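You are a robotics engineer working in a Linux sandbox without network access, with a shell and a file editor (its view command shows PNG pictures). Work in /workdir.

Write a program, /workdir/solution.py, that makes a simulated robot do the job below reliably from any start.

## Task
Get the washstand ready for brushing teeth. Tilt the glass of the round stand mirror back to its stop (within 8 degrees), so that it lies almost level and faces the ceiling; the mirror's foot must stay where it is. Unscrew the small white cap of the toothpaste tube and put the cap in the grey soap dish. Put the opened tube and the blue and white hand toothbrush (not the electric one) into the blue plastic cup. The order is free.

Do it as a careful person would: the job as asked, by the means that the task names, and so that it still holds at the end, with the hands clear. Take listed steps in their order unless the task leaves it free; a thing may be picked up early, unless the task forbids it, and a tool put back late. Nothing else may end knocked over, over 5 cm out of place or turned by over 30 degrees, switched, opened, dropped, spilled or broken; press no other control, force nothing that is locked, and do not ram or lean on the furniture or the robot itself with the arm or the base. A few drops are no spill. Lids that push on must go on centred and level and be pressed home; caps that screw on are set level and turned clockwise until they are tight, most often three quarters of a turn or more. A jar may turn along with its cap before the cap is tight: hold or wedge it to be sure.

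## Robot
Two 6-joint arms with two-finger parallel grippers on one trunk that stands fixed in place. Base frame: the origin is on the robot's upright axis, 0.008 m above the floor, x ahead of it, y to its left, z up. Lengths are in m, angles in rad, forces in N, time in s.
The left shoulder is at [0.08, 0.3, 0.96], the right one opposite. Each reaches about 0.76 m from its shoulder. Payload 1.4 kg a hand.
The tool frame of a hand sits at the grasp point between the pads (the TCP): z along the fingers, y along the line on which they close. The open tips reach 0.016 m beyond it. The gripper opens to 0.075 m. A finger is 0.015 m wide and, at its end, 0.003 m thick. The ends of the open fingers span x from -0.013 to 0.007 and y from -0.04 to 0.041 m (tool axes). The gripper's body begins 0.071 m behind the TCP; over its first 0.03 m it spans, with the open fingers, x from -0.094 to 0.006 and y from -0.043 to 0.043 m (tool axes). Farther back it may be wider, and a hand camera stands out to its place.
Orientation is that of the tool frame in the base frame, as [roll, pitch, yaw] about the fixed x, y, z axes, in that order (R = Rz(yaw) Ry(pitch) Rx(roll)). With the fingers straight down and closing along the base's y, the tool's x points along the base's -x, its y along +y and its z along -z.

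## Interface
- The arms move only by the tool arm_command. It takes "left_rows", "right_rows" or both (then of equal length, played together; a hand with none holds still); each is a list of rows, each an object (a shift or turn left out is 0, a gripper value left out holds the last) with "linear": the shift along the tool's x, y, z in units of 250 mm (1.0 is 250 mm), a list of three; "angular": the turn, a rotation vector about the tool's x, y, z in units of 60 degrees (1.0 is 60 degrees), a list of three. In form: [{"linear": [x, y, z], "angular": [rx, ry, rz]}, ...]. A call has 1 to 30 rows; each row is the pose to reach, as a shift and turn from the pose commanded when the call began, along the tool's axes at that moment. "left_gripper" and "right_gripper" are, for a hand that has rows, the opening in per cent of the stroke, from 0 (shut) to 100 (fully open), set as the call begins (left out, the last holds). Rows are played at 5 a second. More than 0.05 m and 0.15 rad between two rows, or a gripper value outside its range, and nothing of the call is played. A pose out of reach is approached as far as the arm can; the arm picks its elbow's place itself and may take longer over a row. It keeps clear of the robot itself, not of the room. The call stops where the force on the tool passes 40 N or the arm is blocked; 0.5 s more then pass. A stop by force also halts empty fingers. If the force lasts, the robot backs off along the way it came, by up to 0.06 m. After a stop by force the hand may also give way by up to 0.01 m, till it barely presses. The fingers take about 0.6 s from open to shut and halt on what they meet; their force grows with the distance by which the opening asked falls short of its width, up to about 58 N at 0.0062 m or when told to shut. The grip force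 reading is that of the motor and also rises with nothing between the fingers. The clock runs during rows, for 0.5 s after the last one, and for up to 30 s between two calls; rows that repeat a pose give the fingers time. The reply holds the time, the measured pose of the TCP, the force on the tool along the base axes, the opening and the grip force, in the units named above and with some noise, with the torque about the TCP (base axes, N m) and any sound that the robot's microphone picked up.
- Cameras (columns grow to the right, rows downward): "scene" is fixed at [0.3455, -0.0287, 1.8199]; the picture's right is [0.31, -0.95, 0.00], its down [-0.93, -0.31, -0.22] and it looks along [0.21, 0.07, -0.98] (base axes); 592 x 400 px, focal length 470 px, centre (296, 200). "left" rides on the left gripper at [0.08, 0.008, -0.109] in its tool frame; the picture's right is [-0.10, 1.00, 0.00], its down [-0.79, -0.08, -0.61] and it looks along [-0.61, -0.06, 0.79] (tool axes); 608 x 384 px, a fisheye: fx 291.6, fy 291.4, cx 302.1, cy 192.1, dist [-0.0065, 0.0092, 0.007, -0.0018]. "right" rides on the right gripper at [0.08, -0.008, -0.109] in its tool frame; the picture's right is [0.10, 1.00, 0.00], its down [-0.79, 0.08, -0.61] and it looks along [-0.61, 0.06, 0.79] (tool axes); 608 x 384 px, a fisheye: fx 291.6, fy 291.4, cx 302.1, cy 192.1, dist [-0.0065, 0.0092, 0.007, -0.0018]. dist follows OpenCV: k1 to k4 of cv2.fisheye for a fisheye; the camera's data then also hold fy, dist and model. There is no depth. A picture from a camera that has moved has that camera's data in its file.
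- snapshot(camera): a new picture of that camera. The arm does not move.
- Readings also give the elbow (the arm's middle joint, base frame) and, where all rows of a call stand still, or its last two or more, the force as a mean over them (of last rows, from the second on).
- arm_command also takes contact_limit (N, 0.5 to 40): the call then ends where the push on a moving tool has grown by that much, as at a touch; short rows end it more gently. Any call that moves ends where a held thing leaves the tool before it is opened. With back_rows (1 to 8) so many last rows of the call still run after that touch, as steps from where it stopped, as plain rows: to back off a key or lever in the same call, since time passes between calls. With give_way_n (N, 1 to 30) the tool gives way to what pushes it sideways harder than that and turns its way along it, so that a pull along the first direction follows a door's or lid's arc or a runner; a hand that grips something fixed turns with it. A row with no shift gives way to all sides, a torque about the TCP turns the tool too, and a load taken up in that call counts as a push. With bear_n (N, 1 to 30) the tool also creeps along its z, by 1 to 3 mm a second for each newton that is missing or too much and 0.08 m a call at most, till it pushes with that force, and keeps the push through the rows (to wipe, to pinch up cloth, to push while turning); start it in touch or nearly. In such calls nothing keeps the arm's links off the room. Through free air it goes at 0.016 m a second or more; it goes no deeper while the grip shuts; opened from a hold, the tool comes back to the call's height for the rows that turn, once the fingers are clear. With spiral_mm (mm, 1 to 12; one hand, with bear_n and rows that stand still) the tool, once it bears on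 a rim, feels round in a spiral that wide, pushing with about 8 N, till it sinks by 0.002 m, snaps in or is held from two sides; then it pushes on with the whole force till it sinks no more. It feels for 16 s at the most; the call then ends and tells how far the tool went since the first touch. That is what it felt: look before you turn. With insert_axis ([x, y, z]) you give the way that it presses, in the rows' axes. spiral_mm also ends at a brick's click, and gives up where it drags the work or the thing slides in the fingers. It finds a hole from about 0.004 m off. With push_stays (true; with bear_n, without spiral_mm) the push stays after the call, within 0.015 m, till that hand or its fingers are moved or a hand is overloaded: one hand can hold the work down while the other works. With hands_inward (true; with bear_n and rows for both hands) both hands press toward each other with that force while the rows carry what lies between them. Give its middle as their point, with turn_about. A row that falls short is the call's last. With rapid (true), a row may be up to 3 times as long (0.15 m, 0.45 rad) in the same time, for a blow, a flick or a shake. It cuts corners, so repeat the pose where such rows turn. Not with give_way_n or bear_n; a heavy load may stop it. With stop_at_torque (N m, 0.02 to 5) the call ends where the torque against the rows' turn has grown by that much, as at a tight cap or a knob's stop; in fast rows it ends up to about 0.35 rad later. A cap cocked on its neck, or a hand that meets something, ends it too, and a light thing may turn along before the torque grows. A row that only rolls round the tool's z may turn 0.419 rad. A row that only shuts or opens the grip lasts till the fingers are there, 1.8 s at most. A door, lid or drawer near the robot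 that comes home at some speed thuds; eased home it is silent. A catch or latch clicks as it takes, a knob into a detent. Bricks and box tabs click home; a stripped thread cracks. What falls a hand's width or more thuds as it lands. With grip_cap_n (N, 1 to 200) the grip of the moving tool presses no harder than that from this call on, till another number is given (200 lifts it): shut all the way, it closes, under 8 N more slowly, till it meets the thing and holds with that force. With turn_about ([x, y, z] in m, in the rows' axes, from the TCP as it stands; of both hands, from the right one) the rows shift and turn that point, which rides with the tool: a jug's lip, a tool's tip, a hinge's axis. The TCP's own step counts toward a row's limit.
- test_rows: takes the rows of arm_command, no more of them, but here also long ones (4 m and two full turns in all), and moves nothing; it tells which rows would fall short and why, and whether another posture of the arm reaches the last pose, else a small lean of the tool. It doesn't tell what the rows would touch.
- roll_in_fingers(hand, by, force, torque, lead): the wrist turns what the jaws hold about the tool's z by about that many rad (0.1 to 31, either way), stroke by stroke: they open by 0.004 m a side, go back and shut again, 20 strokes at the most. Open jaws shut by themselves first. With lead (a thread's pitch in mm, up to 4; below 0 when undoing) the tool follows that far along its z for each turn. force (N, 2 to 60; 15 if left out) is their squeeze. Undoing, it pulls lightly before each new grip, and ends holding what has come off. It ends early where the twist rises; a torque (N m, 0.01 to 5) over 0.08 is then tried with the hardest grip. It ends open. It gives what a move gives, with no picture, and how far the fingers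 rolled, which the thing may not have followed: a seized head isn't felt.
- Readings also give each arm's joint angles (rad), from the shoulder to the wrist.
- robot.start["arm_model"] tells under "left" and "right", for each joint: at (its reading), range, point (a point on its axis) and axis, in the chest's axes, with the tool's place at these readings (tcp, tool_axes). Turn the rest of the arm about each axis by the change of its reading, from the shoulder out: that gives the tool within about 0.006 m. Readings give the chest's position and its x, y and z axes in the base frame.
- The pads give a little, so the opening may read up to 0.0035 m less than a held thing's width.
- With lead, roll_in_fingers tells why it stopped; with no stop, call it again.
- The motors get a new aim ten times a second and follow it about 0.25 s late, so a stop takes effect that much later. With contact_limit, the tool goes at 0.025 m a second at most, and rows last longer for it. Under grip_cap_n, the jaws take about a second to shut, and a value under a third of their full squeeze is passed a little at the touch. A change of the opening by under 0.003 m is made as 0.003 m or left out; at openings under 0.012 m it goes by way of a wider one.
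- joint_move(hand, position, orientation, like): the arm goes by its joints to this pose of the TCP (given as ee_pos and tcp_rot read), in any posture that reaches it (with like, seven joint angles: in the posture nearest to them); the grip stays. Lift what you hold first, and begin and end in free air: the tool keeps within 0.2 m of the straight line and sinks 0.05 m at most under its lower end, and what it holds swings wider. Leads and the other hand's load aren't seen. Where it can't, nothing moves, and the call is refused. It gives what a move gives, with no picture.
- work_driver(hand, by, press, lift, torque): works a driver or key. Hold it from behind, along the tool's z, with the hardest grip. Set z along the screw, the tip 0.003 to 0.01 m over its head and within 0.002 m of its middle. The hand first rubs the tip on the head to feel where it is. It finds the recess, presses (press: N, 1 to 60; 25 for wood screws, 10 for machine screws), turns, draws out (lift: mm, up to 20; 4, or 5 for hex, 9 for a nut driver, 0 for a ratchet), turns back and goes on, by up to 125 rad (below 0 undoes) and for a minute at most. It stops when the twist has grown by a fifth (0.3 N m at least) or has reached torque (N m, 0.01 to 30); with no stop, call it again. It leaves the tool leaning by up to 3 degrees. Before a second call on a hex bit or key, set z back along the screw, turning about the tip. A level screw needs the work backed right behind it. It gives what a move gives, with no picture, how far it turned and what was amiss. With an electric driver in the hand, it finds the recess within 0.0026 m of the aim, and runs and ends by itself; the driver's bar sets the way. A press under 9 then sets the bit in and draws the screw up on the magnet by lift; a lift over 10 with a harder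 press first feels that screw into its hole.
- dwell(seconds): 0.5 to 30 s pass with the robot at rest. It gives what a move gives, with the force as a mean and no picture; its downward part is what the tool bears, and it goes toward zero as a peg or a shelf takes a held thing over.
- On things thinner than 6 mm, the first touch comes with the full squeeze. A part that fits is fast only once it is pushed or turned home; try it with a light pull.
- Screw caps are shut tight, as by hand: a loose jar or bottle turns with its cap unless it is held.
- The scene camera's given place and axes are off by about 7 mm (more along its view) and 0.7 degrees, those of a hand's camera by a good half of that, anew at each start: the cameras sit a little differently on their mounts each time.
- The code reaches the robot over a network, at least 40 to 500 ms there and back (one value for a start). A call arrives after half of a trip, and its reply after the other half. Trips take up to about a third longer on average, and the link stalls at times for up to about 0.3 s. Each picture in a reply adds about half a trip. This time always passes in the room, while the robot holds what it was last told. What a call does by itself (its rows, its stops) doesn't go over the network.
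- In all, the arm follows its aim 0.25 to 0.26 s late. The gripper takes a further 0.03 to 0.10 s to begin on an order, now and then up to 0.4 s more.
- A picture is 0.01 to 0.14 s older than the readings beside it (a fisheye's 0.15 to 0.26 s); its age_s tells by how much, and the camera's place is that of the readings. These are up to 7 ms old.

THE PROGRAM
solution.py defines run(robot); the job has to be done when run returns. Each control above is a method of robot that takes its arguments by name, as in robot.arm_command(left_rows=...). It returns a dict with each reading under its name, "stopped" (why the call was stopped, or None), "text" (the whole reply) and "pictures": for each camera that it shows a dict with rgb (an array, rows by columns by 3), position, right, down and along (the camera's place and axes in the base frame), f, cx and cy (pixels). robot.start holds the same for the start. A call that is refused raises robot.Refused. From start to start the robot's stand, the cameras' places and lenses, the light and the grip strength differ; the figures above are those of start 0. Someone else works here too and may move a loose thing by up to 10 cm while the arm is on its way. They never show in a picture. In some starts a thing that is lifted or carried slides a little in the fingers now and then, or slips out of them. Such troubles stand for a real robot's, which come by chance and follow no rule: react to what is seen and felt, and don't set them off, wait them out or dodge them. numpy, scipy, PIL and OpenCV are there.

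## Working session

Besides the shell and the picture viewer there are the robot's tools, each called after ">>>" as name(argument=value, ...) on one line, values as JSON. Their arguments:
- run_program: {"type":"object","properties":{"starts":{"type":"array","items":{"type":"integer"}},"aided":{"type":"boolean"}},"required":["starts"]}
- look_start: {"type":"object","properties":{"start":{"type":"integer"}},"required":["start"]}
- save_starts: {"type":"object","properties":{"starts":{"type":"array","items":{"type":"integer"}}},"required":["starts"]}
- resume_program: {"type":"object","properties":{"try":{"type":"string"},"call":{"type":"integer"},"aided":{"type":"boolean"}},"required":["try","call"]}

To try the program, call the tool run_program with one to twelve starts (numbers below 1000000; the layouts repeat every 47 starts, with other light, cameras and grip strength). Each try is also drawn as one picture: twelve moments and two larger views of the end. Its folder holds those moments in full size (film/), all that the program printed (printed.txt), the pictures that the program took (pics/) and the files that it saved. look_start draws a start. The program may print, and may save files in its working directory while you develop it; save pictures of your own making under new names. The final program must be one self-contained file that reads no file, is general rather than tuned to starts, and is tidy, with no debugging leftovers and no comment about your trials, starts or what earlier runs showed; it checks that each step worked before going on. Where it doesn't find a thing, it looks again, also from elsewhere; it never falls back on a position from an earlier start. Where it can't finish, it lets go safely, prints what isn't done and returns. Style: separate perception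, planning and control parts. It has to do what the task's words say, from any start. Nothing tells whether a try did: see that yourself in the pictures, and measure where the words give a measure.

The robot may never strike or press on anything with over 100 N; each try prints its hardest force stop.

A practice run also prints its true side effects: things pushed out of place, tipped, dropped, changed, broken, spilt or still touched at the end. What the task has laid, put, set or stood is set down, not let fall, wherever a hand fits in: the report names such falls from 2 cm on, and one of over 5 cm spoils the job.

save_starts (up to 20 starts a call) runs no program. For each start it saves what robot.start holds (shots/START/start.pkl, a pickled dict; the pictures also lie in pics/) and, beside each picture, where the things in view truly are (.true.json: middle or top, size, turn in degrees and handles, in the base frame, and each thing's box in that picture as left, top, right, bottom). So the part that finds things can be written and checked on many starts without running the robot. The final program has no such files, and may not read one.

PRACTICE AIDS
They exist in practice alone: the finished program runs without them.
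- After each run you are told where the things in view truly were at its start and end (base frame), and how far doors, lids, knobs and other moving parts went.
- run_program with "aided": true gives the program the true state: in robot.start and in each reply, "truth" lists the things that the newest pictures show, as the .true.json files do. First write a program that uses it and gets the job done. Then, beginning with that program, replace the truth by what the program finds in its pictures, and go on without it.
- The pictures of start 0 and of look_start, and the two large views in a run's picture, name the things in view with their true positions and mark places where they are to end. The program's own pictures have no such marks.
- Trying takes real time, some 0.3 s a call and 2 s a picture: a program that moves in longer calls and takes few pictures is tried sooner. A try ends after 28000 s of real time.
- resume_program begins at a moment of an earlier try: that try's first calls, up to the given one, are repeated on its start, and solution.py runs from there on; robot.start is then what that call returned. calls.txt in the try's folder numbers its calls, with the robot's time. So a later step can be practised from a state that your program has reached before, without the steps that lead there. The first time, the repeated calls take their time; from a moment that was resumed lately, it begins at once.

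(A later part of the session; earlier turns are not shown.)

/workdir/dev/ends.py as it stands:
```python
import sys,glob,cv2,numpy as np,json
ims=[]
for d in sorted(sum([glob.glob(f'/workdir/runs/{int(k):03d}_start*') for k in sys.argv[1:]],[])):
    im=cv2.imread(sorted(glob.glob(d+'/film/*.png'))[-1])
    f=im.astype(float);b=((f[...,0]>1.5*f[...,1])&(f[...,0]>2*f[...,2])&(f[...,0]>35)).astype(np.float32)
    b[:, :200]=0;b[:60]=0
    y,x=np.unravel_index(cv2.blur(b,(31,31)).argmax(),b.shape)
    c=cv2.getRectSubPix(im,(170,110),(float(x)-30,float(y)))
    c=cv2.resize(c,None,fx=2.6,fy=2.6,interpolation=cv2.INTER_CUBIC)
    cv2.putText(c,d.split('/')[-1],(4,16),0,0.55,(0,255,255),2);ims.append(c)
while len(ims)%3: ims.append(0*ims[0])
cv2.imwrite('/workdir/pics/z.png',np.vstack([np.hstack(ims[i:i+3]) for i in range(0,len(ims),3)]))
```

View /workdir/pics/z.png

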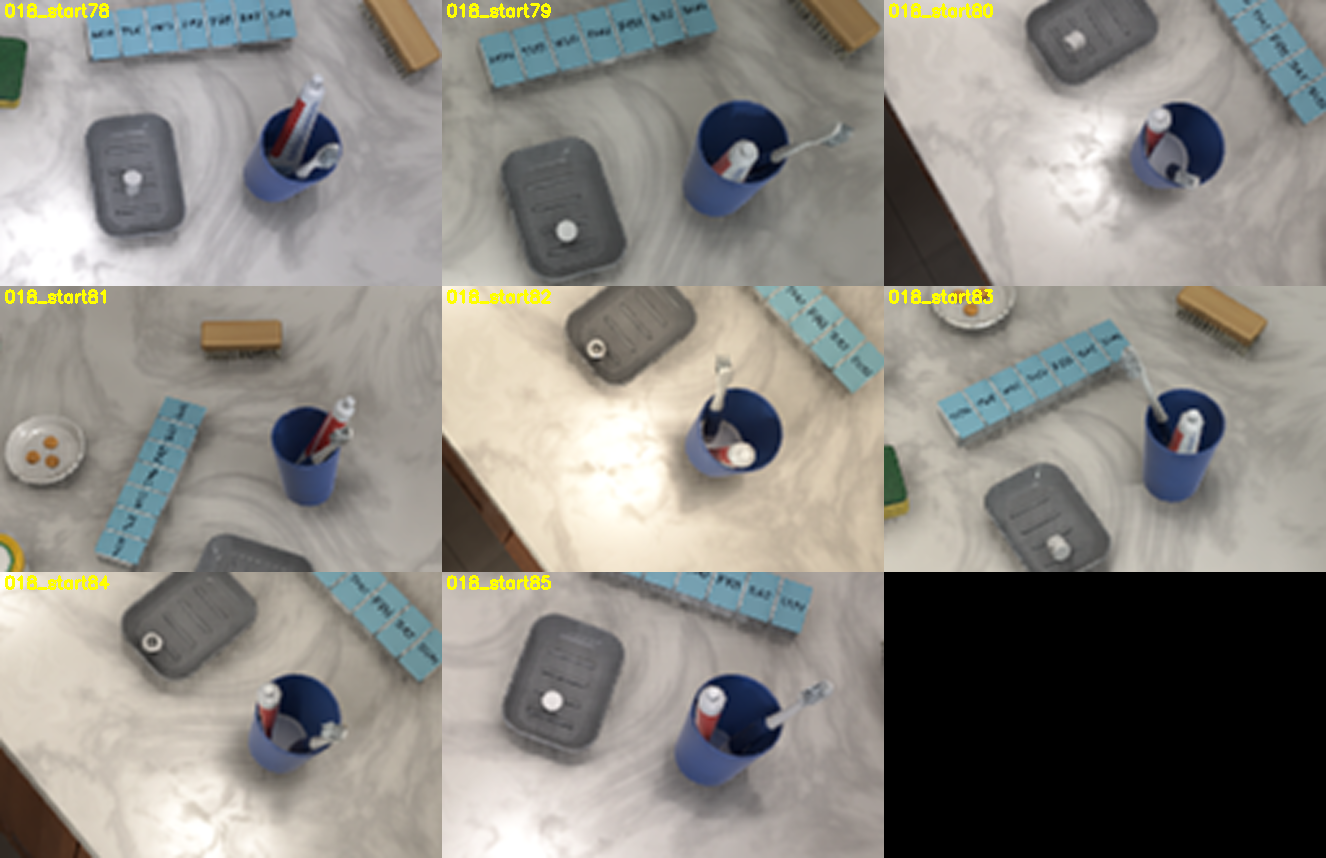

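View /workdir/runs/018_start81/film.png

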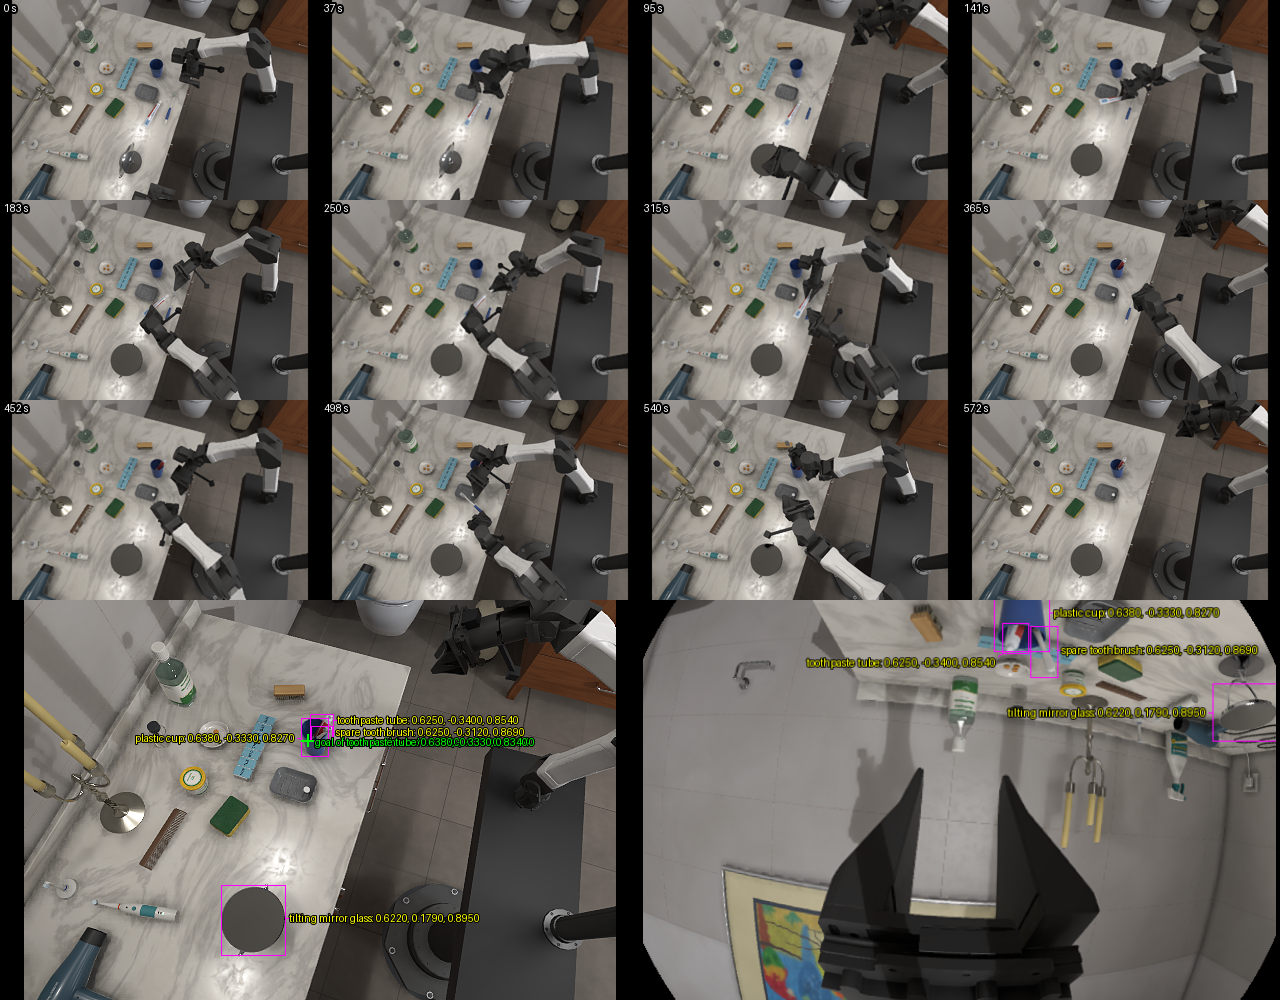

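```bash
cd /workdir && grep -H "left the tool\|slipped" runs/*/printed.txt | cut -c1-170; ls runs/018_start81/pics | grep png | tr '\n' ' '
```

```text
runs/007_start3/printed.txt:<run_path>.StepFailed: a move was stopped: stopped in row 9 (right hand): the held thing left the tool; the commanded pose is now the measured
runs/017_start73/printed.txt:Setback: a move ended early: stopped in row 6 (right hand): the held thing left the tool; the commanded pose is now the measured one
runs/018_start81/printed.txt:Setback: a move ended early: stopped in row 10 (left hand): the held thing left the tool; the commanded pose is now the measured one
runs/018_start82/printed.txt:Setback: a move ended early: stopped in row 10 (left hand): the held thing left the tool; the commanded pose is now the measured one
000_left.png 000_right.png 000_scene.png 003_scene.png 005_left.png 007_right.png 009_left.png 011_right.png 013_left.png 014_right.png 017_left.png 018_right.png 020_left.png 021_right.png 024_left.png 025_right.png 027_left.png 028_right.png 031_left.png 032_right.png 038_left.png 039_right.png 040_scene.png 053_left.png 054_right.png 055_scene.png 062_right.png 063_left.png 064_scene.png 075_right.png 076_left.png 077_scene.png 085_left.png 086_right.png 087_scene.png 097_left.png 098_right.png 099_scene.png 106_right.png 107_left.png 108_scene.png 115_right.png 116_left.png 117_scene.png 127_right.png 128_left.png 129_scene.png 140_right.png 141_left.png 142_scene.png 152_right.png 153_left.png 154_scene.png 163_right.png 164_left.png 165_scene.png 175_right.png 176_left.png 177_scene.png 185_right.png 187_left.png 188_scene.png 193_left.png 194_right.png 195_scene.png 197_left.png 198_right.png 199_scene.png 207_left.png 208_right.png 209_scene.png 213_left.png 214_right.png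 215_scene.png 219_left.png 220_right.png 221_scene.png 244_right.png 245_left.png 246_scene.png 254_left.png 255_right.png 256_scene.png 273_left.png 274_right.png 275_scene.png 282_right.png 283_left.png 284_scene.png 296_right.png 297_left.png 298_scene.png 302_left.png 303_right.png 304_scene.png 306_left.png 307_right.png 308_scene.png 315_left.png 316_right.png 317_scene.png 321_left.png 322_right.png 323_scene.png 
```

```bash
cd /workdir && ls runs/018_start82/pics | grep left.png | tr '\n' ' '; python3 - <<'E'
import cv2,numpy as np,glob
def L(d,n):
    im=cv2.imread(f'runs/018_start{d}/pics/{n}.png');im=cv2.resize(im,(480,304));cv2.putText(im,f'{d} {n}',(5,20),0,0.6,(0,255,255),2);return im
ims=[L(81,n) for n in ('219_left','220_right','246_scene','254_left','273_left','274_right')]
cv2.imwrite('pics/z.png',np.vstack([np.hstack(ims[:3]),np.hstack(ims[3:])]))
E
sed -n 190,212p runs/018_start81/calls.txt
```

```text
000_left.png 005_left.png 009_left.png 013_left.png 016_left.png 020_left.png 023_left.png 027_left.png 030_left.png 037_left.png 049_left.png 059_left.png 080_left.png 089_left.png 101_left.png 111_left.png 117_left.png 130_left.png 142_left.png 154_left.png 168_left.png 177_left.png 191_left.png 197_left.png 201_left.png 209_left.png 215_left.png 221_left.png 231_left.png 239_left.png 266_left.png 275_left.png 286_left.png 297_left.png 313_left.png 318_left.png 322_left.png 333_left.png 339_left.png 190 364.9 s snapshot
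191 372.4 s arm_command
192 374.8 s arm_command
193 380.6 s arm_command
194 380.8 s snapshot
195 381.1 s snapshot
196 381.4 s snapshot
197 383.3 s arm_command
198 385.6 s arm_command
199 386.8 s arm_command
200 388.3 s arm_command
201 389.4 s arm_command
202 390.5 s arm_command
203 391.6 s arm_command
204 392.7 s arm_command
205 393.7 s arm_command
206 395.0 s arm_command
207 398.7 s arm_command
208 400.0 s dwell
209 403.1 s arm_command
210 404.0 s joint_move
211 406.7 s dwell
212 408.2 s arm_command
```

View /workdir/pics/z.png

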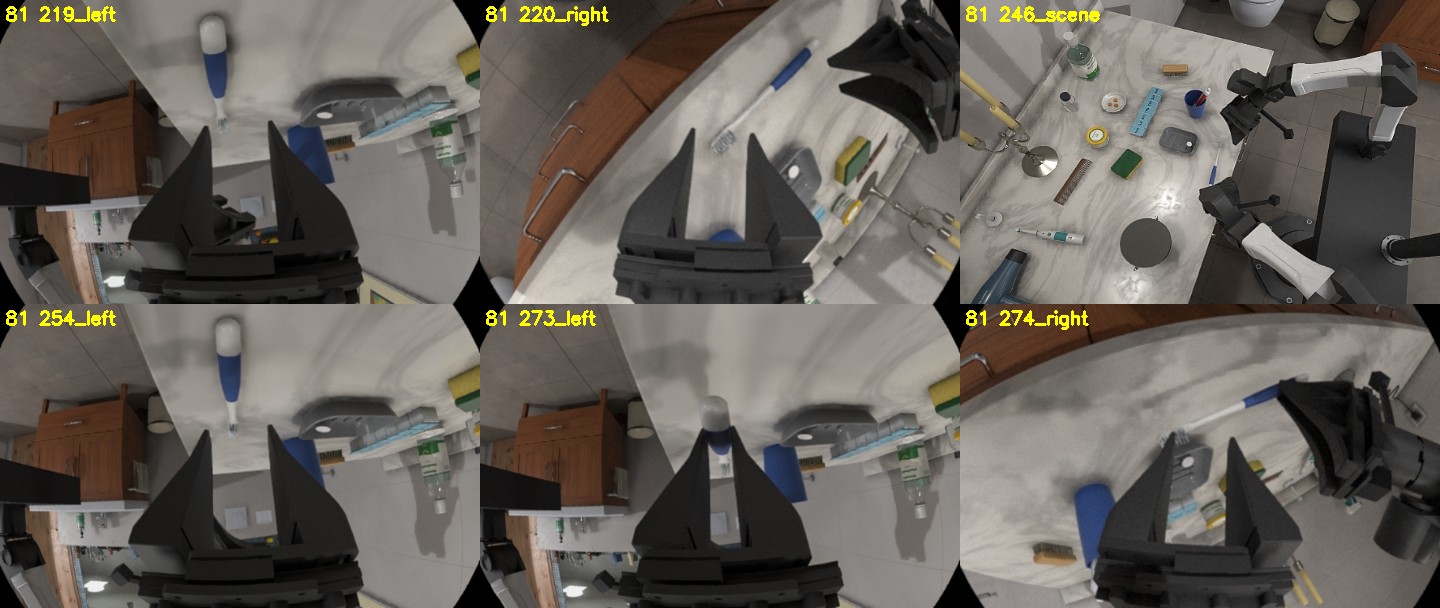

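>>> run_program(starts=[86,87,88,89,90,91,92,93,1001,2002,3003,4004])

```text
start 86: the program ran to its end; ended at 543 s after 294 calls; force stops 0; side effects: none; picture: runs/019_start86/film.png
truly, at the start (base frame, m): tilting mirror glass middle [0.579, 0.303, 0.889], turned to 0.0 degrees (shut 0.0, open 80.0); spare toothbrush middle [0.507, -0.034, 0.78], turned -85.0 degrees; plastic cup middle [0.662, -0.202, 0.821], turned -175.0 degrees; toothpaste tube middle [0.581, 0.036, 0.777], turned 172.0 degrees; stand mirror middle [0.579, 0.303, 0.83], turned -175.0 degrees; toothpaste tube cap middle [0.571, -0.042, 0.782], turned 172.0 degrees; soap dish middle [0.66, -0.061, 0.783], turned -175.0 degrees; right top drawer middle [0.703, -0.348, 0.623], slid to 0.0 (shut 0.0, open 0.38); nail brush middle [0.804, -0.34, 0.788], turned -155.0 degrees; sunday lid middle [0.821, -0.218, 0.797], turned to -0.0 degrees (shut 0.0, open 115.0); sponge middle [0.778, 0.089, 0.787]; saturday lid middle [0.819, -0.188, 0.797], turned to -0.0 degrees (shut 0.0, open 115.0)
truly, at the end (base frame, m): tilting mirror glass middle [0.579, 0.303, 0.889], turned to 80.0 degrees (shut 0.0, open 80.0); spare toothbrush middle [0.679, -0.188, 0.862], turned 4.0 degrees; plastic cup middle [0.662, -0.201, 0.821], turned -175.0 degrees; toothpaste tube middle [0.674, -0.21, 0.848], turned -125.0 degrees; stand mirror middle [0.579, 0.303, 0.83], turned -175.0 degrees
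truly, parts that move: tilting mirror glass turns from 0 (shut) to 80 (open) degrees: 0 at the start, 0 to 80 on the way, 80 at the end; right top drawer slides from 0 (shut) to 380 (open) mm: 0 at the start, 0 to 0 on the way, 0 at the end; sunday lid turns from 0 (shut) to 115 (open) degrees: -0 at the start, -0 to -0 on the way, -0 at the end; saturday lid turns from 0 (shut) to 115 (open) degrees: -0 at the start, -0 to -0 on the way, -0 at the end; monday lid turns from 0 (shut) to 115 (open) degrees: -0 at the start, -0 to -0 on the way, -0 at the end; tuesday lid turns from 0 (shut) to 115 (open) degrees: -0 at the start, -0 to -0 on the way, -0 at the end; wednesday lid turns from 0 (shut) to 115 (open) degrees: -0 at the start, -0 to -0 on the way, -0 at the end; thursday lid turns from 0 (shut) to 115 (open) degrees: -0 at the start, -0 to -0 on the way, -0 at the end
Setback: the brush was not seen at its place
The washstand is ready.

start 87: the program ran to its end; ended at 551 s after 267 calls; force stops 0; side effects: none; picture: runs/019_start87/film.png
truly, at the start (base frame, m): tilting mirror glass middle [0.574, 0.246, 0.896], turned to 0.0 degrees (shut 0.0, open 80.0); spare toothbrush middle [0.486, -0.088, 0.787], turned -88.0 degrees; plastic cup middle [0.633, -0.263, 0.828], turned -178.0 degrees; toothpaste tube middle [0.563, -0.022, 0.784], turned 170.0 degrees; stand mirror middle [0.574, 0.246, 0.838], turned -178.0 degrees; toothpaste tube cap middle [0.549, -0.099, 0.789], turned 170.0 degrees; soap dish middle [0.638, -0.122, 0.79], turned -178.0 degrees; right top drawer middle [0.666, -0.411, 0.631], slid to 0.0 (shut 0.0, open 0.38); nail brush middle [0.768, -0.408, 0.795], turned -158.0 degrees; sunday lid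 middle [0.791, -0.287, 0.804], turned to -0.0 degrees (shut 0.0, open 115.0); saturday lid middle [0.79, -0.257, 0.804], turned to -0.0 degrees (shut 0.0, open 115.0); friday lid middle [0.789, -0.227, 0.804], turned to -0.0 degrees (shut 0.0, open 115.0); thursday lid middle [0.787, -0.197, 0.804], turned to -0.0 degrees (shut 0.0, open 115.0); weekly pill box middle [0.79, -0.197, 0.79], turned -178.0 degrees; wednesday lid middle [0.786, -0.167, 0.804], turned to -0.0 degrees (shut 0.0, open 115.0); tuesday lid middle [0.785, -0.137, 0.804], turned to -0.0 degrees (shut 0.0, open 115.0)
truly, at the end (base frame, m): tilting mirror glass middle [0.574, 0.245, 0.896], turned to 80.0 degrees (shut 0.0, open 80.0); spare toothbrush middle [0.626, -0.287, 0.877], turned -109.0 degrees; plastic cup middle [0.633, -0.263, 0.828], turned -178.0 degrees; toothpaste tube middle [0.651, -0.248, 0.861], turned -49.0 degrees; stand mirror middle [0.574, 0.245, 0.838], turned -178.0 degrees
truly, parts that move: tilting mirror glass turns from 0 (shut) to 80 (open) degrees: 0 at the start, 0 to 80 on the way, 80 at the end; right top drawer slides from 0 (shut) to 380 (open) mm: 0 at the start, 0 to 0 on the way, 0 at the end; sunday lid turns from 0 (shut) to 115 (open) degrees: -0 at the start, -0 to -0 on the way, -0 at the end; saturday lid turns from 0 (shut) to 115 (open) degrees: -0 at the start, -0 to -0 on the way, -0 at the end; friday lid turns from 0 (shut) to 115 (open) degrees: -0 at the start, -0 to -0 on the way, -0 at the end; thursday lid turns from 0 (shut) to 115 (open) degrees: -0 at the start, -0 to -0 on the way, -0 at the end; wednesday lid turns from 0 (shut) to 115 (open) degrees: -0 at the start, -0 to -0 on the way, -0 at the end; tuesday lid turns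 from 0 (shut) to 115 (open) degrees: -0 at the start, -0 to -0 on the way, -0 at the end
The washstand is ready.

start 88: the program ran to its end; ended at 501 s after 278 calls; force stops 0; side effects: none; picture: runs/019_start88/film.png
truly, at the start (base frame, m): tilting mirror glass middle [0.579, 0.259, 0.891], turned to 0.0 degrees (shut 0.0, open 80.0); spare toothbrush middle [0.48, -0.072, 0.782], turned -90.0 degrees; plastic cup middle [0.62, -0.251, 0.823], turned -180.0 degrees; toothpaste tube middle [0.559, -0.008, 0.779], turned 168.0 degrees; stand mirror middle [0.579, 0.259, 0.833], turned -180.0 degrees; toothpaste tube cap middle [0.543, -0.085, 0.784], turned 168.0 degrees; soap dish middle [0.63, -0.111, 0.785], turned -180.0 degrees; right top drawer middle [0.649, -0.401, 0.625], slid to 0.0 (shut 0.0, open 0.38); nail brush middle [0.751, -0.401, 0.79], turned -160.0 degrees; sunday lid middle [0.777, -0.281, 0.799], turned to -0.0 degrees (shut 0.0, open 115.0); saturday lid middle [0.777, -0.251, 0.799], turned to -0.0 degrees (shut 0.0, open 115.0); friday lid middle [0.777, -0.221, 0.799], turned to -0.0 degrees (shut 0.0, open 115.0); thursday lid middle [0.777, -0.191, 0.799], turned to -0.0 degrees (shut 0.0, open 115.0); weekly pill box middle [0.78, -0.191, 0.785], turned -180.0 degrees; wednesday lid middle [0.777, -0.161, 0.799], turned to -0.0 degrees (shut 0.0, open 115.0); tuesday lid middle [0.777, -0.131, 0.799], turned to -0.0 degrees (shut 0.0, open 115.0)
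truly, at the end (base frame, m): tilting mirror glass middle [0.579, 0.259, 0.891], turned to 80.0 degrees (shut 0.0, open 80.0); spare toothbrush middle [0.619, -0.22, 0.871], turned 97.0 degrees; plastic cup middle [0.62, -0.251, 0.823], turned -180.0 degrees; toothpaste tube middle [0.641, -0.262, 0.856], turned -119.0 degrees; stand mirror middle [0.579, 0.259, 0.833], turned -180.0 degrees
truly, parts that move: tilting mirror glass turns from 0 (shut) to 80 (open) degrees: 0 at the start, 0 to 80 on the way, 80 at the end; right top drawer slides from 0 (shut) to 380 (open) mm: 0 at the start, 0 to 0 on the way, 0 at the end; sunday lid turns from 0 (shut) to 115 (open) degrees: -0 at the start, -0 to -0 on the way, -0 at the end; saturday lid turns from 0 (shut) to 115 (open) degrees: -0 at the start, -0 to -0 on the way, -0 at the end; friday lid turns from 0 (shut) to 115 (open) degrees: -0 at the start, -0 to -0 on the way, -0 at the end; thursday lid turns from 0 (shut) to 115 (open) degrees: -0 at the start, -0 to -0 on the way, -0 at the end; wednesday lid turns from 0 (shut) to 115 (open) degrees: -0 at the start, -0 to -0 on the way, -0 at the end; tuesday lid turns from 0 (shut) to 115 (open) degrees: -0 at the start, -0 to -0 on the way, -0 at the end
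The washstand is ready.

start 89: the program ran to its end; ended at 734 s after 397 calls; force stops 0; side effects: none; picture: runs/019_start89/film.png
truly, at the start (base frame, m): tilting mirror glass middle [0.64, 0.169, 0.907], turned to 0.0 degrees (shut 0.0, open 80.0); spare toothbrush middle [0.514, -0.152, 0.798], turned -95.0 degrees; plastic cup middle [0.639, -0.343, 0.839], turned 175.0 degrees; toothpaste tube middle [0.598, -0.095, 0.795], turned 163.0 degrees; toothpaste tube cap middle [0.575, -0.17, 0.8], turned 163.0 degrees; stand mirror middle [0.64, 0.169, 0.849], turned 175.0 degrees; soap dish middle [0.66, -0.204, 0.801], turned 175.0 degrees; right top drawer middle [0.655, -0.494, 0.642], slid to 0.0 (shut 0.0, open 0.38); friday lid middle [0.798, -0.325, 0.815], turned to -0.0 degrees (shut 0.0, open 115.0); saturday lid middle [0.796, -0.355, 0.815], turned to -0.0 degrees (shut 0.0, open 115.0); thursday lid middle [0.801, -0.295, 0.815], turned to -0.0 degrees (shut 0.0, open 115.0); sunday lid middle [0.793, -0.385, 0.815], turned to -0.0 degrees (shut 0.0, open 115.0); wednesday lid middle [0.803, -0.265, 0.815], turned to -0.0 degrees (shut 0.0, open 115.0); weekly pill box middle [0.804, -0.296, 0.801], turned 175.0 degrees; tuesday lid middle [0.805, -0.235, 0.815], turned to -0.0 degrees (shut 0.0, open 115.0); nail brush middle [0.757, -0.502, 0.806], turned -165.0 degrees
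truly, at the end (base frame, m): tilting mirror glass middle [0.64, 0.169, 0.907], turned to 80.0 degrees (shut 0.0, open 80.0); spare toothbrush middle [0.664, -0.335, 0.878], turned -12.0 degrees; plastic cup middle [0.639, -0.34, 0.839], turned 179.0 degrees; toothpaste tube middle [0.618, -0.352, 0.872], turned -62.0 degrees
truly, parts that move: tilting mirror glass turns from 0 (shut) to 80 (open) degrees: 0 at the start, 0 to 80 on the way, 80 at the end; right top drawer slides from 0 (shut) to 380 (open) mm: 0 at the start, 0 to 0 on the way, 0 at the end; friday lid turns from 0 (shut) to 115 (open) degrees: -0 at the start, -0 to -0 on the way, -0 at the end; saturday lid turns from 0 (shut) to 115 (open) degrees: -0 at the start, -0 to -0 on the way, -0 at the end; thursday lid turns from 0 (shut) to 115 (open) degrees: -0 at the start, -0 to -0 on the way, -0 at the end; sunday lid turns from 0 (shut) to 115 (open) degrees: -0 at the start, -0 to -0 on the way, -0 at the end; wednesday lid turns from 0 (shut) to 115 (open) degrees: -0 at the start, -0 to -0 on the way, -0 at the end; tuesday lid turns from 0 (shut) to 115 (open) degrees: -0 at the start, -0 to -0 on the way, -0 at the end
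Setback: a move ended early: stopped in row 8 (left hand): the held thing left the tool; the commanded pose is now the measured one
Setback: a move ended early: stopped in row 2 (left hand): the held thing left the tool; the commanded pose is now the measured one
Setback: a move ended early: stopped in row 4 (left hand): the held thing left the tool; the commanded pose is now the measured one
The washstand is ready.

start 90: the program ran to its end; ended at 495 s after 261 calls; force stops 0; side effects: none; picture: runs/019_start90/film.png
truly, at the start (base frame, m): tilting mirror glass middle [0.609, 0.187, 0.89], turned to 0.0 degrees (shut 0.0, open 80.0); spare toothbrush middle [0.48, -0.133, 0.781], turned -95.0 degrees; plastic cup middle [0.603, -0.325, 0.822], turned 175.0 degrees; toothpaste tube middle [0.565, -0.077, 0.778], turned 162.0 degrees; toothpaste tube cap middle [0.541, -0.151, 0.783], turned 162.0 degrees; stand mirror middle [0.609, 0.187, 0.832], turned 175.0 degrees; soap dish middle [0.626, -0.186, 0.784], turned 175.0 degrees; saturday lid middle [0.76, -0.339, 0.798], turned to -0.0 degrees (shut 0.0, open 115.0); friday lid middle [0.762, -0.309, 0.798], turned to -0.0 degrees (shut 0.0, open 115.0); sunday lid middle [0.757, -0.369, 0.798], turned to -0.0 degrees (shut 0.0, open 115.0); thursday lid middle [0.765, -0.279, 0.798], turned to -0.0 degrees (shut 0.0, open 115.0); wednesday lid middle [0.768, -0.249, 0.798], turned to -0.0 degrees (shut 0.0, open 115.0); nail brush middle [0.719, -0.486, 0.789], turned -165.0 degrees; right top drawer middle [0.618, -0.476, 0.625], slid to 0.0 (shut 0.0, open 0.38); weekly pill box middle [0.768, -0.279, 0.784], turned 175.0 degrees; tuesday lid middle [0.77, -0.219, 0.798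], turned to -0.0 degrees (shut 0.0, open 115.0)
truly, at the end (base frame, m): tilting mirror glass middle [0.609, 0.187, 0.89], turned to 80.0 degrees (shut 0.0, open 80.0); spare toothbrush middle [0.613, -0.305, 0.864], turned 26.0 degrees; plastic cup middle [0.603, -0.324, 0.822], turned 174.0 degrees; toothpaste tube middle [0.617, -0.327, 0.849], turned -102.0 degrees
truly, parts that move: tilting mirror glass turns from 0 (shut) to 80 (open) degrees: 0 at the start, 0 to 80 on the way, 80 at the end; saturday lid turns from 0 (shut) to 115 (open) degrees: -0 at the start, -0 to -0 on the way, -0 at the end; friday lid turns from 0 (shut) to 115 (open) degrees: -0 at the start, -0 to -0 on the way, -0 at the end; sunday lid turns from 0 (shut) to 115 (open) degrees: -0 at the start, -0 to -0 on the way, -0 at the end; thursday lid turns from 0 (shut) to 115 (open) degrees: -0 at the start, -0 to -0 on the way, -0 at the end; wednesday lid turns from 0 (shut) to 115 (open) degrees: -0 at the start, -0 to -0 on the way, -0 at the end; right top drawer slides from 0 (shut) to 380 (open) mm: 0 at the start, 0 to 0 on the way, 0 at the end; tuesday lid turns from 0 (shut) to 115 (open) degrees: -0 at the start, -0 to -0 on the way, -0 at the end
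The washstand is ready.

start 91: the program ran to its end; ended at 498 s after 286 calls; force stops 0; side effects: none; picture: runs/019_start91/film.png
truly, at the start (base frame, m): tilting mirror glass middle [0.594, 0.254, 0.888], turned to 0.0 degrees (shut 0.0, open 80.0); spare toothbrush middle [0.517, -0.082, 0.779], turned -86.0 degrees; plastic cup middle [0.669, -0.252, 0.82], turned -176.0 degrees; toothpaste tube middle [0.592, -0.013, 0.776], turned 171.0 degrees; stand mirror middle [0.594, 0.254, 0.83], turned -176.0 degrees; toothpaste tube cap middle [0.58, -0.09, 0.781], turned 171.0 degrees; soap dish middle [0.669, -0.111, 0.782], turned -176.0 degrees; right top drawer middle [0.707, -0.399, 0.623], slid to 0.0 (shut 0.0, open 0.38); nail brush middle [0.808, -0.393, 0.787], turned -156.0 degrees; sunday lid middle [0.827, -0.271, 0.796], turned to -0.0 degrees (shut 0.0, open 115.0); saturday lid middle [0.825, -0.241, 0.796], turned to -0.0 degrees (shut 0.0, open 115.0); friday lid middle [0.823, -0.211, 0.796], turned to -0.0 degrees (shut 0.0, open 115.0); thursday lid middle [0.821, -0.181, 0.796], turned to -0.0 degrees (shut 0.0, open 115.0)
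truly, at the end (base frame, m): tilting mirror glass middle [0.594, 0.254, 0.888], turned to 80.0 degrees (shut 0.0, open 80.0); spare toothbrush middle [0.651, -0.225, 0.868], turned 116.0 degrees; plastic cup middle [0.669, -0.252, 0.82], turned -176.0 degrees; toothpaste tube middle [0.692, -0.256, 0.853], turned -102.0 degrees; stand mirror middle [0.594, 0.254, 0.83], turned -176.0 degrees
truly, parts that move: tilting mirror glass turns from 0 (shut) to 80 (open) degrees: 0 at the start, 0 to 80 on the way, 80 at the end; right top drawer slides from 0 (shut) to 380 (open) mm: 0 at the start, 0 to 0 on the way, 0 at the end; sunday lid turns from 0 (shut) to 115 (open) degrees: -0 at the start, -0 to -0 on the way, -0 at the end; saturday lid turns from 0 (shut) to 115 (open) degrees: -0 at the start, -0 to -0 on the way, -0 at the end; friday lid turns from 0 (shut) to 115 (open) degrees: -0 at the start, -0 to -0 on the way, -0 at the end; thursday lid turns from 0 (shut) to 115 (open) degrees: -0 at the start, -0 to -0 on the way, -0 at the end; monday lid turns from 0 (shut) to 115 (open) degrees: -0 at the start, -0 to -0 on the way, -0 at the end; tuesday lid turns from 0 (shut) to 115 (open) degrees: -0 at the start, -0 to -0 on the way, -0 at the end
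The washstand is ready.

start 92: the program ran to its end; ended at 477 s after 276 calls; force stops 0; side effects: none; picture: runs/019_start92/film.png
truly, at the start (base frame, m): tilting mirror glass middle [0.592, 0.235, 0.901], turned to 0.0 degrees (shut 0.0, open 80.0); spare toothbrush middle [0.533, -0.105, 0.792], turned -83.0 degrees; plastic cup middle [0.693, -0.266, 0.833], turned -173.0 degrees; toothpaste tube middle [0.604, -0.032, 0.789], turned 174.0 degrees; stand mirror middle [0.592, 0.235, 0.843], turned -173.0 degrees; toothpaste tube cap middle [0.596, -0.11, 0.794], turned 174.0 degrees; soap dish middle [0.686, -0.126, 0.795], turned -173.0 degrees; right top drawer middle [0.739, -0.411, 0.635], slid to 0.0 (shut 0.0, open 0.38)
truly, at the end (base frame, m): tilting mirror glass middle [0.592, 0.236, 0.901], turned to 80.0 degrees (shut 0.0, open 80.0); spare toothbrush middle [0.719, -0.263, 0.873], turned 33.0 degrees; plastic cup middle [0.693, -0.266, 0.833], turned -173.0 degrees; toothpaste tube middle [0.71, -0.251, 0.866], turned -47.0 degrees; stand mirror middle [0.592, 0.236, 0.843], turned -174.0 degrees
truly, parts that move: tilting mirror glass turns from 0 (shut) to 80 (open) degrees: 0 at the start, 0 to 80 on the way, 80 at the end; right top drawer slides from 0 (shut) to 380 (open) mm: 0 at the start, 0 to 0 on the way, 0 at the end; monday lid turns from 0 (shut) to 115 (open) degrees: -0 at the start, -0 to -0 on the way, -0 at the end; tuesday lid turns from 0 (shut) to 115 (open) degrees: -0 at the start, -0 to -0 on the way, -0 at the end; saturday lid turns from 0 (shut) to 115 (open) degrees: -0 at the start, -0 to -0 on the way, -0 at the end; friday lid turns from 0 (shut) to 115 (open) degrees: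 -0 at the start, -0 to -0 on the way, -0 at the end; sunday lid turns from 0 (shut) to 115 (open) degrees: -0 at the start, -0 to -0 on the way, -0 at the end; thursday lid turns from 0 (shut) to 115 (open) degrees: -0 at the start, -0 to -0 on the way, -0 at the end
The washstand is ready.

start 93: the program ran to its end; ended at 493 s after 275 calls; force stops 0; side effects: none; picture: runs/019_start93/film.png
truly, at the start (base frame, m): tilting mirror glass middle [0.544, 0.253, 0.897], turned to 0.0 degrees (shut 0.0, open 80.0); spare toothbrush middle [0.475, -0.085, 0.787], turned -85.0 degrees; plastic cup middle [0.631, -0.251, 0.829], turned -175.0 degrees; toothpaste tube middle [0.548, -0.014, 0.784], turned 173.0 degrees; stand mirror middle [0.544, 0.253, 0.838], turned -175.0 degrees; toothpaste tube cap middle [0.539, -0.092, 0.789], turned 173.0 degrees; soap dish middle [0.628, -0.111, 0.791], turned -175.0 degrees; right top drawer middle [0.673, -0.397, 0.631], slid to 0.0 (shut 0.0, open 0.38); nail brush middle [0.774, -0.388, 0.796], turned -155.0 degrees; sunday lid middle [0.79, -0.266, 0.805], turned to -0.0 degrees (shut 0.0, open 115.0); saturday lid middle [0.787, -0.236, 0.805], turned to -0.0 degrees (shut 0.0, open 115.0); friday lid middle [0.785, -0.206, 0.805], turned to -0.0 degrees (shut 0.0, open 115.0); thursday lid middle [0.782, -0.177, 0.805], turned to -0.0 degrees (shut 0.0, open 115.0); electric toothbrush middle [0.815, 0.342, 0.794], turned -75.0 degrees; weekly pill box middle [0.785, -0.176, 0.791], turned -175.0 degrees; wednesday lid middle [0.779, -0.147, 0.805], turned to -0.0 degrees (shut 0.0, open 115.0)
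truly, at the end (base frame, m): tilting mirror glass middle [0.544, 0.253, 0.897], turned to 80.0 degrees (shut 0.0, open 80.0); spare toothbrush middle [0.619, -0.27, 0.867], turned -115.0 degrees; plastic cup middle [0.63, -0.252, 0.829], turned -173.0 degrees; toothpaste tube middle [0.61, -0.238, 0.861], turned 55.0 degrees; stand mirror middle [0.544, 0.253, 0.838], turned -174.0 degrees
truly, parts that move: tilting mirror glass turns from 0 (shut) to 80 (open) degrees: 0 at the start, 0 to 80 on the way, 80 at the end; right top drawer slides from 0 (shut) to 380 (open) mm: 0 at the start, 0 to 0 on the way, 0 at the end; sunday lid turns from 0 (shut) to 115 (open) degrees: -0 at the start, -0 to -0 on the way, -0 at the end; saturday lid turns from 0 (shut) to 115 (open) degrees: -0 at the start, -0 to -0 on the way, -0 at the end; friday lid turns from 0 (shut) to 115 (open) degrees: -0 at the start, -0 to -0 on the way, -0 at the end; thursday lid turns from 0 (shut) to 115 (open) degrees: -0 at the start, -0 to -0 on the way, -0 at the end; wednesday lid turns from 0 (shut) to 115 (open) degrees: -0 at the start, -0 to -0 on the way, -0 at the end; monday lid turns from 0 (shut) to 115 (open) degrees: -0 at the start, -0 to -0 on the way, -0 at the end
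The washstand is ready.

start 1001: the program ran to its end; ended at 491 s after 269 calls; force stops 0; side effects: none; picture: runs/019_start1001/film.png
truly, at the start (base frame, m): tilting mirror glass middle [0.614, 0.26, 0.907], turned to 0.0 degrees (shut 0.0, open 80.0); spare toothbrush middle [0.546, -0.078, 0.797], turned -84.0 degrees; plastic cup middle [0.702, -0.244, 0.839], turned -174.0 degrees; toothpaste tube middle [0.619, -0.007, 0.795], turned 173.0 degrees; stand mirror middle [0.614, 0.26, 0.848], turned -174.0 degrees; toothpaste tube cap middle [0.609, -0.085, 0.8], turned 173.0 degrees; soap dish middle [0.699, -0.103, 0.801], turned -174.0 degrees; right top drawer middle [0.745, -0.39, 0.641], slid to 0.0 (shut 0.0, open 0.38)
truly, at the end (base frame, m): tilting mirror glass middle [0.614, 0.26, 0.907], turned to 80.0 degrees (shut 0.0, open 80.0); spare toothbrush middle [0.726, -0.227, 0.879], turned 7.0 degrees; plastic cup middle [0.702, -0.244, 0.839], turned -175.0 degrees; toothpaste tube middle [0.681, -0.254, 0.872], turned -63.0 degrees; stand mirror middle [0.614, 0.26, 0.848], turned -174.0 degrees
truly, parts that move: tilting mirror glass turns from 0 (shut) to 80 (open) degrees: 0 at the start, 0 to 80 on the way, 80 at the end; right top drawer slides from 0 (shut) to 380 (open) mm: 0 at the start, 0 to 0 on the way, 0 at the end; monday lid turns from 0 (shut) to 115 (open) degrees: -0 at the start, -0 to -0 on the way, -0 at the end; tuesday lid turns from 0 (shut) to 115 (open) degrees: -0 at the start, -0 to -0 on the way, -0 at the end; sunday lid turns from 0 (shut) to 115 (open) degrees: -0 at the start, -0 to -0 on the way, -0 at the end; saturday lid turns from 0 (shut) to 115 (open) degrees: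 -0 at the start, -0 to -0 on the way, -0 at the end; friday lid turns from 0 (shut) to 115 (open) degrees: -0 at the start, -0 to -0 on the way, -0 at the end; thursday lid turns from 0 (shut) to 115 (open) degrees: -0 at the start, -0 to -0 on the way, -0 at the end
The washstand is ready.

start 2002: the program ran to its end; ended at 539 s after 291 calls; force stops 0; side effects: none; picture: runs/019_start2002/film.png
truly, at the start (base frame, m): tilting mirror glass middle [0.615, 0.311, 0.905], turned to 0.0 degrees (shut 0.0, open 80.0); spare toothbrush middle [0.549, -0.028, 0.796], turned -84.0 degrees; plastic cup middle [0.707, -0.192, 0.837], turned -174.0 degrees; toothpaste tube middle [0.622, 0.043, 0.793], turned 173.0 degrees; stand mirror middle [0.615, 0.311, 0.846], turned -174.0 degrees; toothpaste tube cap middle [0.613, -0.034, 0.798], turned 173.0 degrees; soap dish middle [0.702, -0.052, 0.799], turned -174.0 degrees; right top drawer middle [0.75, -0.338, 0.639], slid to 0.0 (shut 0.0, open 0.38)
truly, at the end (base frame, m): tilting mirror glass middle [0.615, 0.311, 0.905], turned to 80.0 degrees (shut 0.0, open 80.0); spare toothbrush middle [0.701, -0.218, 0.885], turned -105.0 degrees; plastic cup middle [0.707, -0.192, 0.837], turned -174.0 degrees; toothpaste tube middle [0.685, -0.181, 0.87], turned -116.0 degrees; stand mirror middle [0.615, 0.311, 0.846], turned -174.0 degrees
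truly, parts that move: tilting mirror glass turns from 0 (shut) to 80 (open) degrees: 0 at the start, 0 to 80 on the way, 80 at the end; right top drawer slides from 0 (shut) to 380 (open) mm: 0 at the start, 0 to 0 on the way, 0 at the end; monday lid turns from 0 (shut) to 115 (open) degrees: -0 at the start, -0 to -0 on the way, -0 at the end; tuesday lid turns from 0 (shut) to 115 (open) degrees: -0 at the start, -0 to -0 on the way, -0 at the end; wednesday lid turns from 0 (shut) to 115 (open) degrees: -0 at the start, -0 to -0 on the way, -0 at the end; thursday lid turns from 0 (shut) to 115 (open) degrees: -0 at the start, -0 to -0 on the way, -0 at the end; sunday lid turns from 0 (shut) to 115 (open) degrees: -0 at the start, -0 to -0 on the way, -0 at the end; saturday lid turns from 0 (shut) to 115 (open) degrees: -0 at the start, -0 to -0 on the way, -0 at the end
Setback: the brush was not seen at its place
The washstand is ready.

start 3003: the program ran to its end; ended at 462 s after 268 calls; force stops 0; side effects: none; picture: runs/019_start3003/film.png
truly, at the start (base frame, m): tilting mirror glass middle [0.64, 0.169, 0.904], turned to 0.0 degrees (shut 0.0, open 80.0); spare toothbrush middle [0.514, -0.152, 0.794], turned -95.0 degrees; plastic cup middle [0.639, -0.343, 0.836], turned 175.0 degrees; toothpaste tube middle [0.598, -0.095, 0.792], turned 163.0 degrees; toothpaste tube cap middle [0.575, -0.17, 0.797], turned 163.0 degrees; stand mirror middle [0.64, 0.169, 0.845], turned 175.0 degrees; soap dish middle [0.66, -0.204, 0.798], turned 175.0 degrees; right top drawer middle [0.655, -0.494, 0.638], slid to 0.0 (shut 0.0, open 0.38); friday lid middle [0.798, -0.325, 0.812], turned to -0.0 degrees (shut 0.0, open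 115.0); saturday lid middle [0.796, -0.355, 0.812], turned to -0.0 degrees (shut 0.0, open 115.0); thursday lid middle [0.801, -0.295, 0.812], turned to -0.0 degrees (shut 0.0, open 115.0); sunday lid middle [0.793, -0.385, 0.812], turned to -0.0 degrees (shut 0.0, open 115.0); wednesday lid middle [0.803, -0.265, 0.812], turned to -0.0 degrees (shut 0.0, open 115.0); weekly pill box middle [0.804, -0.296, 0.798], turned 175.0 degrees; tuesday lid middle [0.805, -0.235, 0.812], turned to -0.0 degrees (shut 0.0, open 115.0); nail brush middle [0.757, -0.502, 0.803], turned -165.0 degrees
truly, at the end (base frame, m): tilting mirror glass middle [0.64, 0.169, 0.904], turned to 80.0 degrees (shut 0.0, open 80.0); spare toothbrush middle [0.609, -0.356, 0.883], turned -157.0 degrees; plastic cup middle [0.639, -0.343, 0.836], turned 175.0 degrees; toothpaste tube middle [0.662, -0.348, 0.868], turned -109.0 degrees
truly, parts that move: tilting mirror glass turns from 0 (shut) to 80 (open) degrees: 0 at the start, 0 to 80 on the way, 80 at the end; right top drawer slides from 0 (shut) to 380 (open) mm: 0 at the start, 0 to 0 on the way, 0 at the end; friday lid turns from 0 (shut) to 115 (open) degrees: -0 at the start, -0 to -0 on the way, -0 at the end; saturday lid turns from 0 (shut) to 115 (open) degrees: -0 at the start, -0 to -0 on the way, -0 at the end; thursday lid turns from 0 (shut) to 115 (open) degrees: -0 at the start, -0 to -0 on the way, -0 at the end; sunday lid turns from 0 (shut) to 115 (open) degrees: -0 at the start, -0 to -0 on the way, -0 at the end; wednesday lid turns from 0 (shut) to 115 (open) degrees: -0 at the start, -0 to -0 on the way, -0 at the end; tuesday lid turns from 0 (shut) to 115 (open) degrees: -0 at the start, -0 to -0 on the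 way, -0 at the end
The washstand is ready.

start 4004: the program ran to its end; ended at 531 s after 294 calls; force stops 0; side effects: none; picture: runs/019_start4004/film.png
truly, at the start (base frame, m): tilting mirror glass middle [0.538, 0.319, 0.895], turned to 0.0 degrees (shut 0.0, open 80.0); spare toothbrush middle [0.458, -0.016, 0.785], turned -87.0 degrees; plastic cup middle [0.609, -0.187, 0.827], turned -177.0 degrees; toothpaste tube middle [0.534, 0.052, 0.782], turned 171.0 degrees; toothpaste tube cap middle [0.521, -0.025, 0.787], turned 171.0 degrees; soap dish middle [0.61, -0.047, 0.789], turned -177.0 degrees; right top drawer middle [0.646, -0.335, 0.629], slid to 0.0 (shut 0.0, open 0.38); nail brush middle [0.747, -0.329, 0.794], turned -157.0 degrees; stand mirror middle [0.538, 0.319, 0.836], turned -177.0 degrees; sunday lid middle [0.767, -0.208, 0.803], turned to -0.0 degrees (shut 0.0, open 115.0); saturday lid middle [0.765, -0.178, 0.803], turned to -0.0 degrees (shut 0.0, open 115.0); friday lid middle [0.763, -0.148, 0.803], turned to -0.0 degrees (shut 0.0, open 115.0); thursday lid middle [0.762, -0.118, 0.803], turned to -0.0 degrees (shut 0.0, open 115.0); left top drawer middle [0.583, 0.702, 0.629], slid to 0.0 (shut 0.0, open 0.38); weekly pill box middle [0.765, -0.118, 0.789], turned -177.0 degrees; wednesday lid middle [0.76, -0.088, 0.803], turned to -0.0 degrees (shut 0.0, open 115.0)
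truly, at the end (base frame, m): tilting mirror glass middle [0.538, 0.319, 0.895], turned to 80.0 degrees (shut 0.0, open 80.0); spare toothbrush middle [0.598, -0.211, 0.875], turned -109.0 degrees; plastic cup middle [0.606, -0.187, 0.827], turned -176.0 degrees; toothpaste tube middle [0.593, -0.166, 0.859], turned 36.0 degrees; stand mirror middle [0.538, 0.319, 0.836], turned -177.0 degrees
truly, parts that move: tilting mirror glass turns from 0 (shut) to 80 (open) degrees: 0 at the start, 0 to 80 on the way, 80 at the end; right top drawer slides from 0 (shut) to 380 (open) mm: 0 at the start, 0 to 0 on the way, 0 at the end; sunday lid turns from 0 (shut) to 115 (open) degrees: -0 at the start, -0 to -0 on the way, -0 at the end; saturday lid turns from 0 (shut) to 115 (open) degrees: -0 at the start, -0 to -0 on the way, -0 at the end; friday lid turns from 0 (shut) to 115 (open) degrees: -0 at the start, -0 to -0 on the way, -0 at the end; thursday lid turns from 0 (shut) to 115 (open) degrees: -0 at the start, -0 to -0 on the way, -0 at the end; left top drawer slides from 0 (shut) to 380 (open) mm: 0 at the start, 0 to 0 on the way, 0 at the end; wednesday lid turns from 0 (shut) to 115 (open) degrees: -0 at the start, -0 to -0 on the way, -0 at the end
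Setback: the brush was not seen at its place
The washstand is ready.
```

```bash
cd /workdir && sed -i 's/(170,110),(float(x)-30,float(y))/(170,130),(float(x)-30,float(y)+8)/; s/fx=2.6,fy=2.6/fx=2.2,fy=2.2/' dev/ends.py && python3 dev/ends.py 19; grep -n joint_move -B4 -A1 runs/019_start89/calls.txt
```

```text
226-226 398.6 s snapshot
227-227 398.8 s snapshot
228-228 402.8 s arm_command
229-229 406.9 s arm_command
230:230 407.8 s joint_move
231-231 410.4 s dwell
--
267-267 484.4 s arm_command
268-268 489.1 s arm_command
269-269 490.1 s arm_command
270-270 491.8 s arm_command
271:271 492.7 s joint_move
272-272 495.3 s dwell
--
300-300 558.1 s snapshot
301-301 558.3 s snapshot
302-302 562.1 s arm_command
303-303 565.5 s arm_command
304:304 566.4 s joint_move
305-305 569.0 s dwell
```

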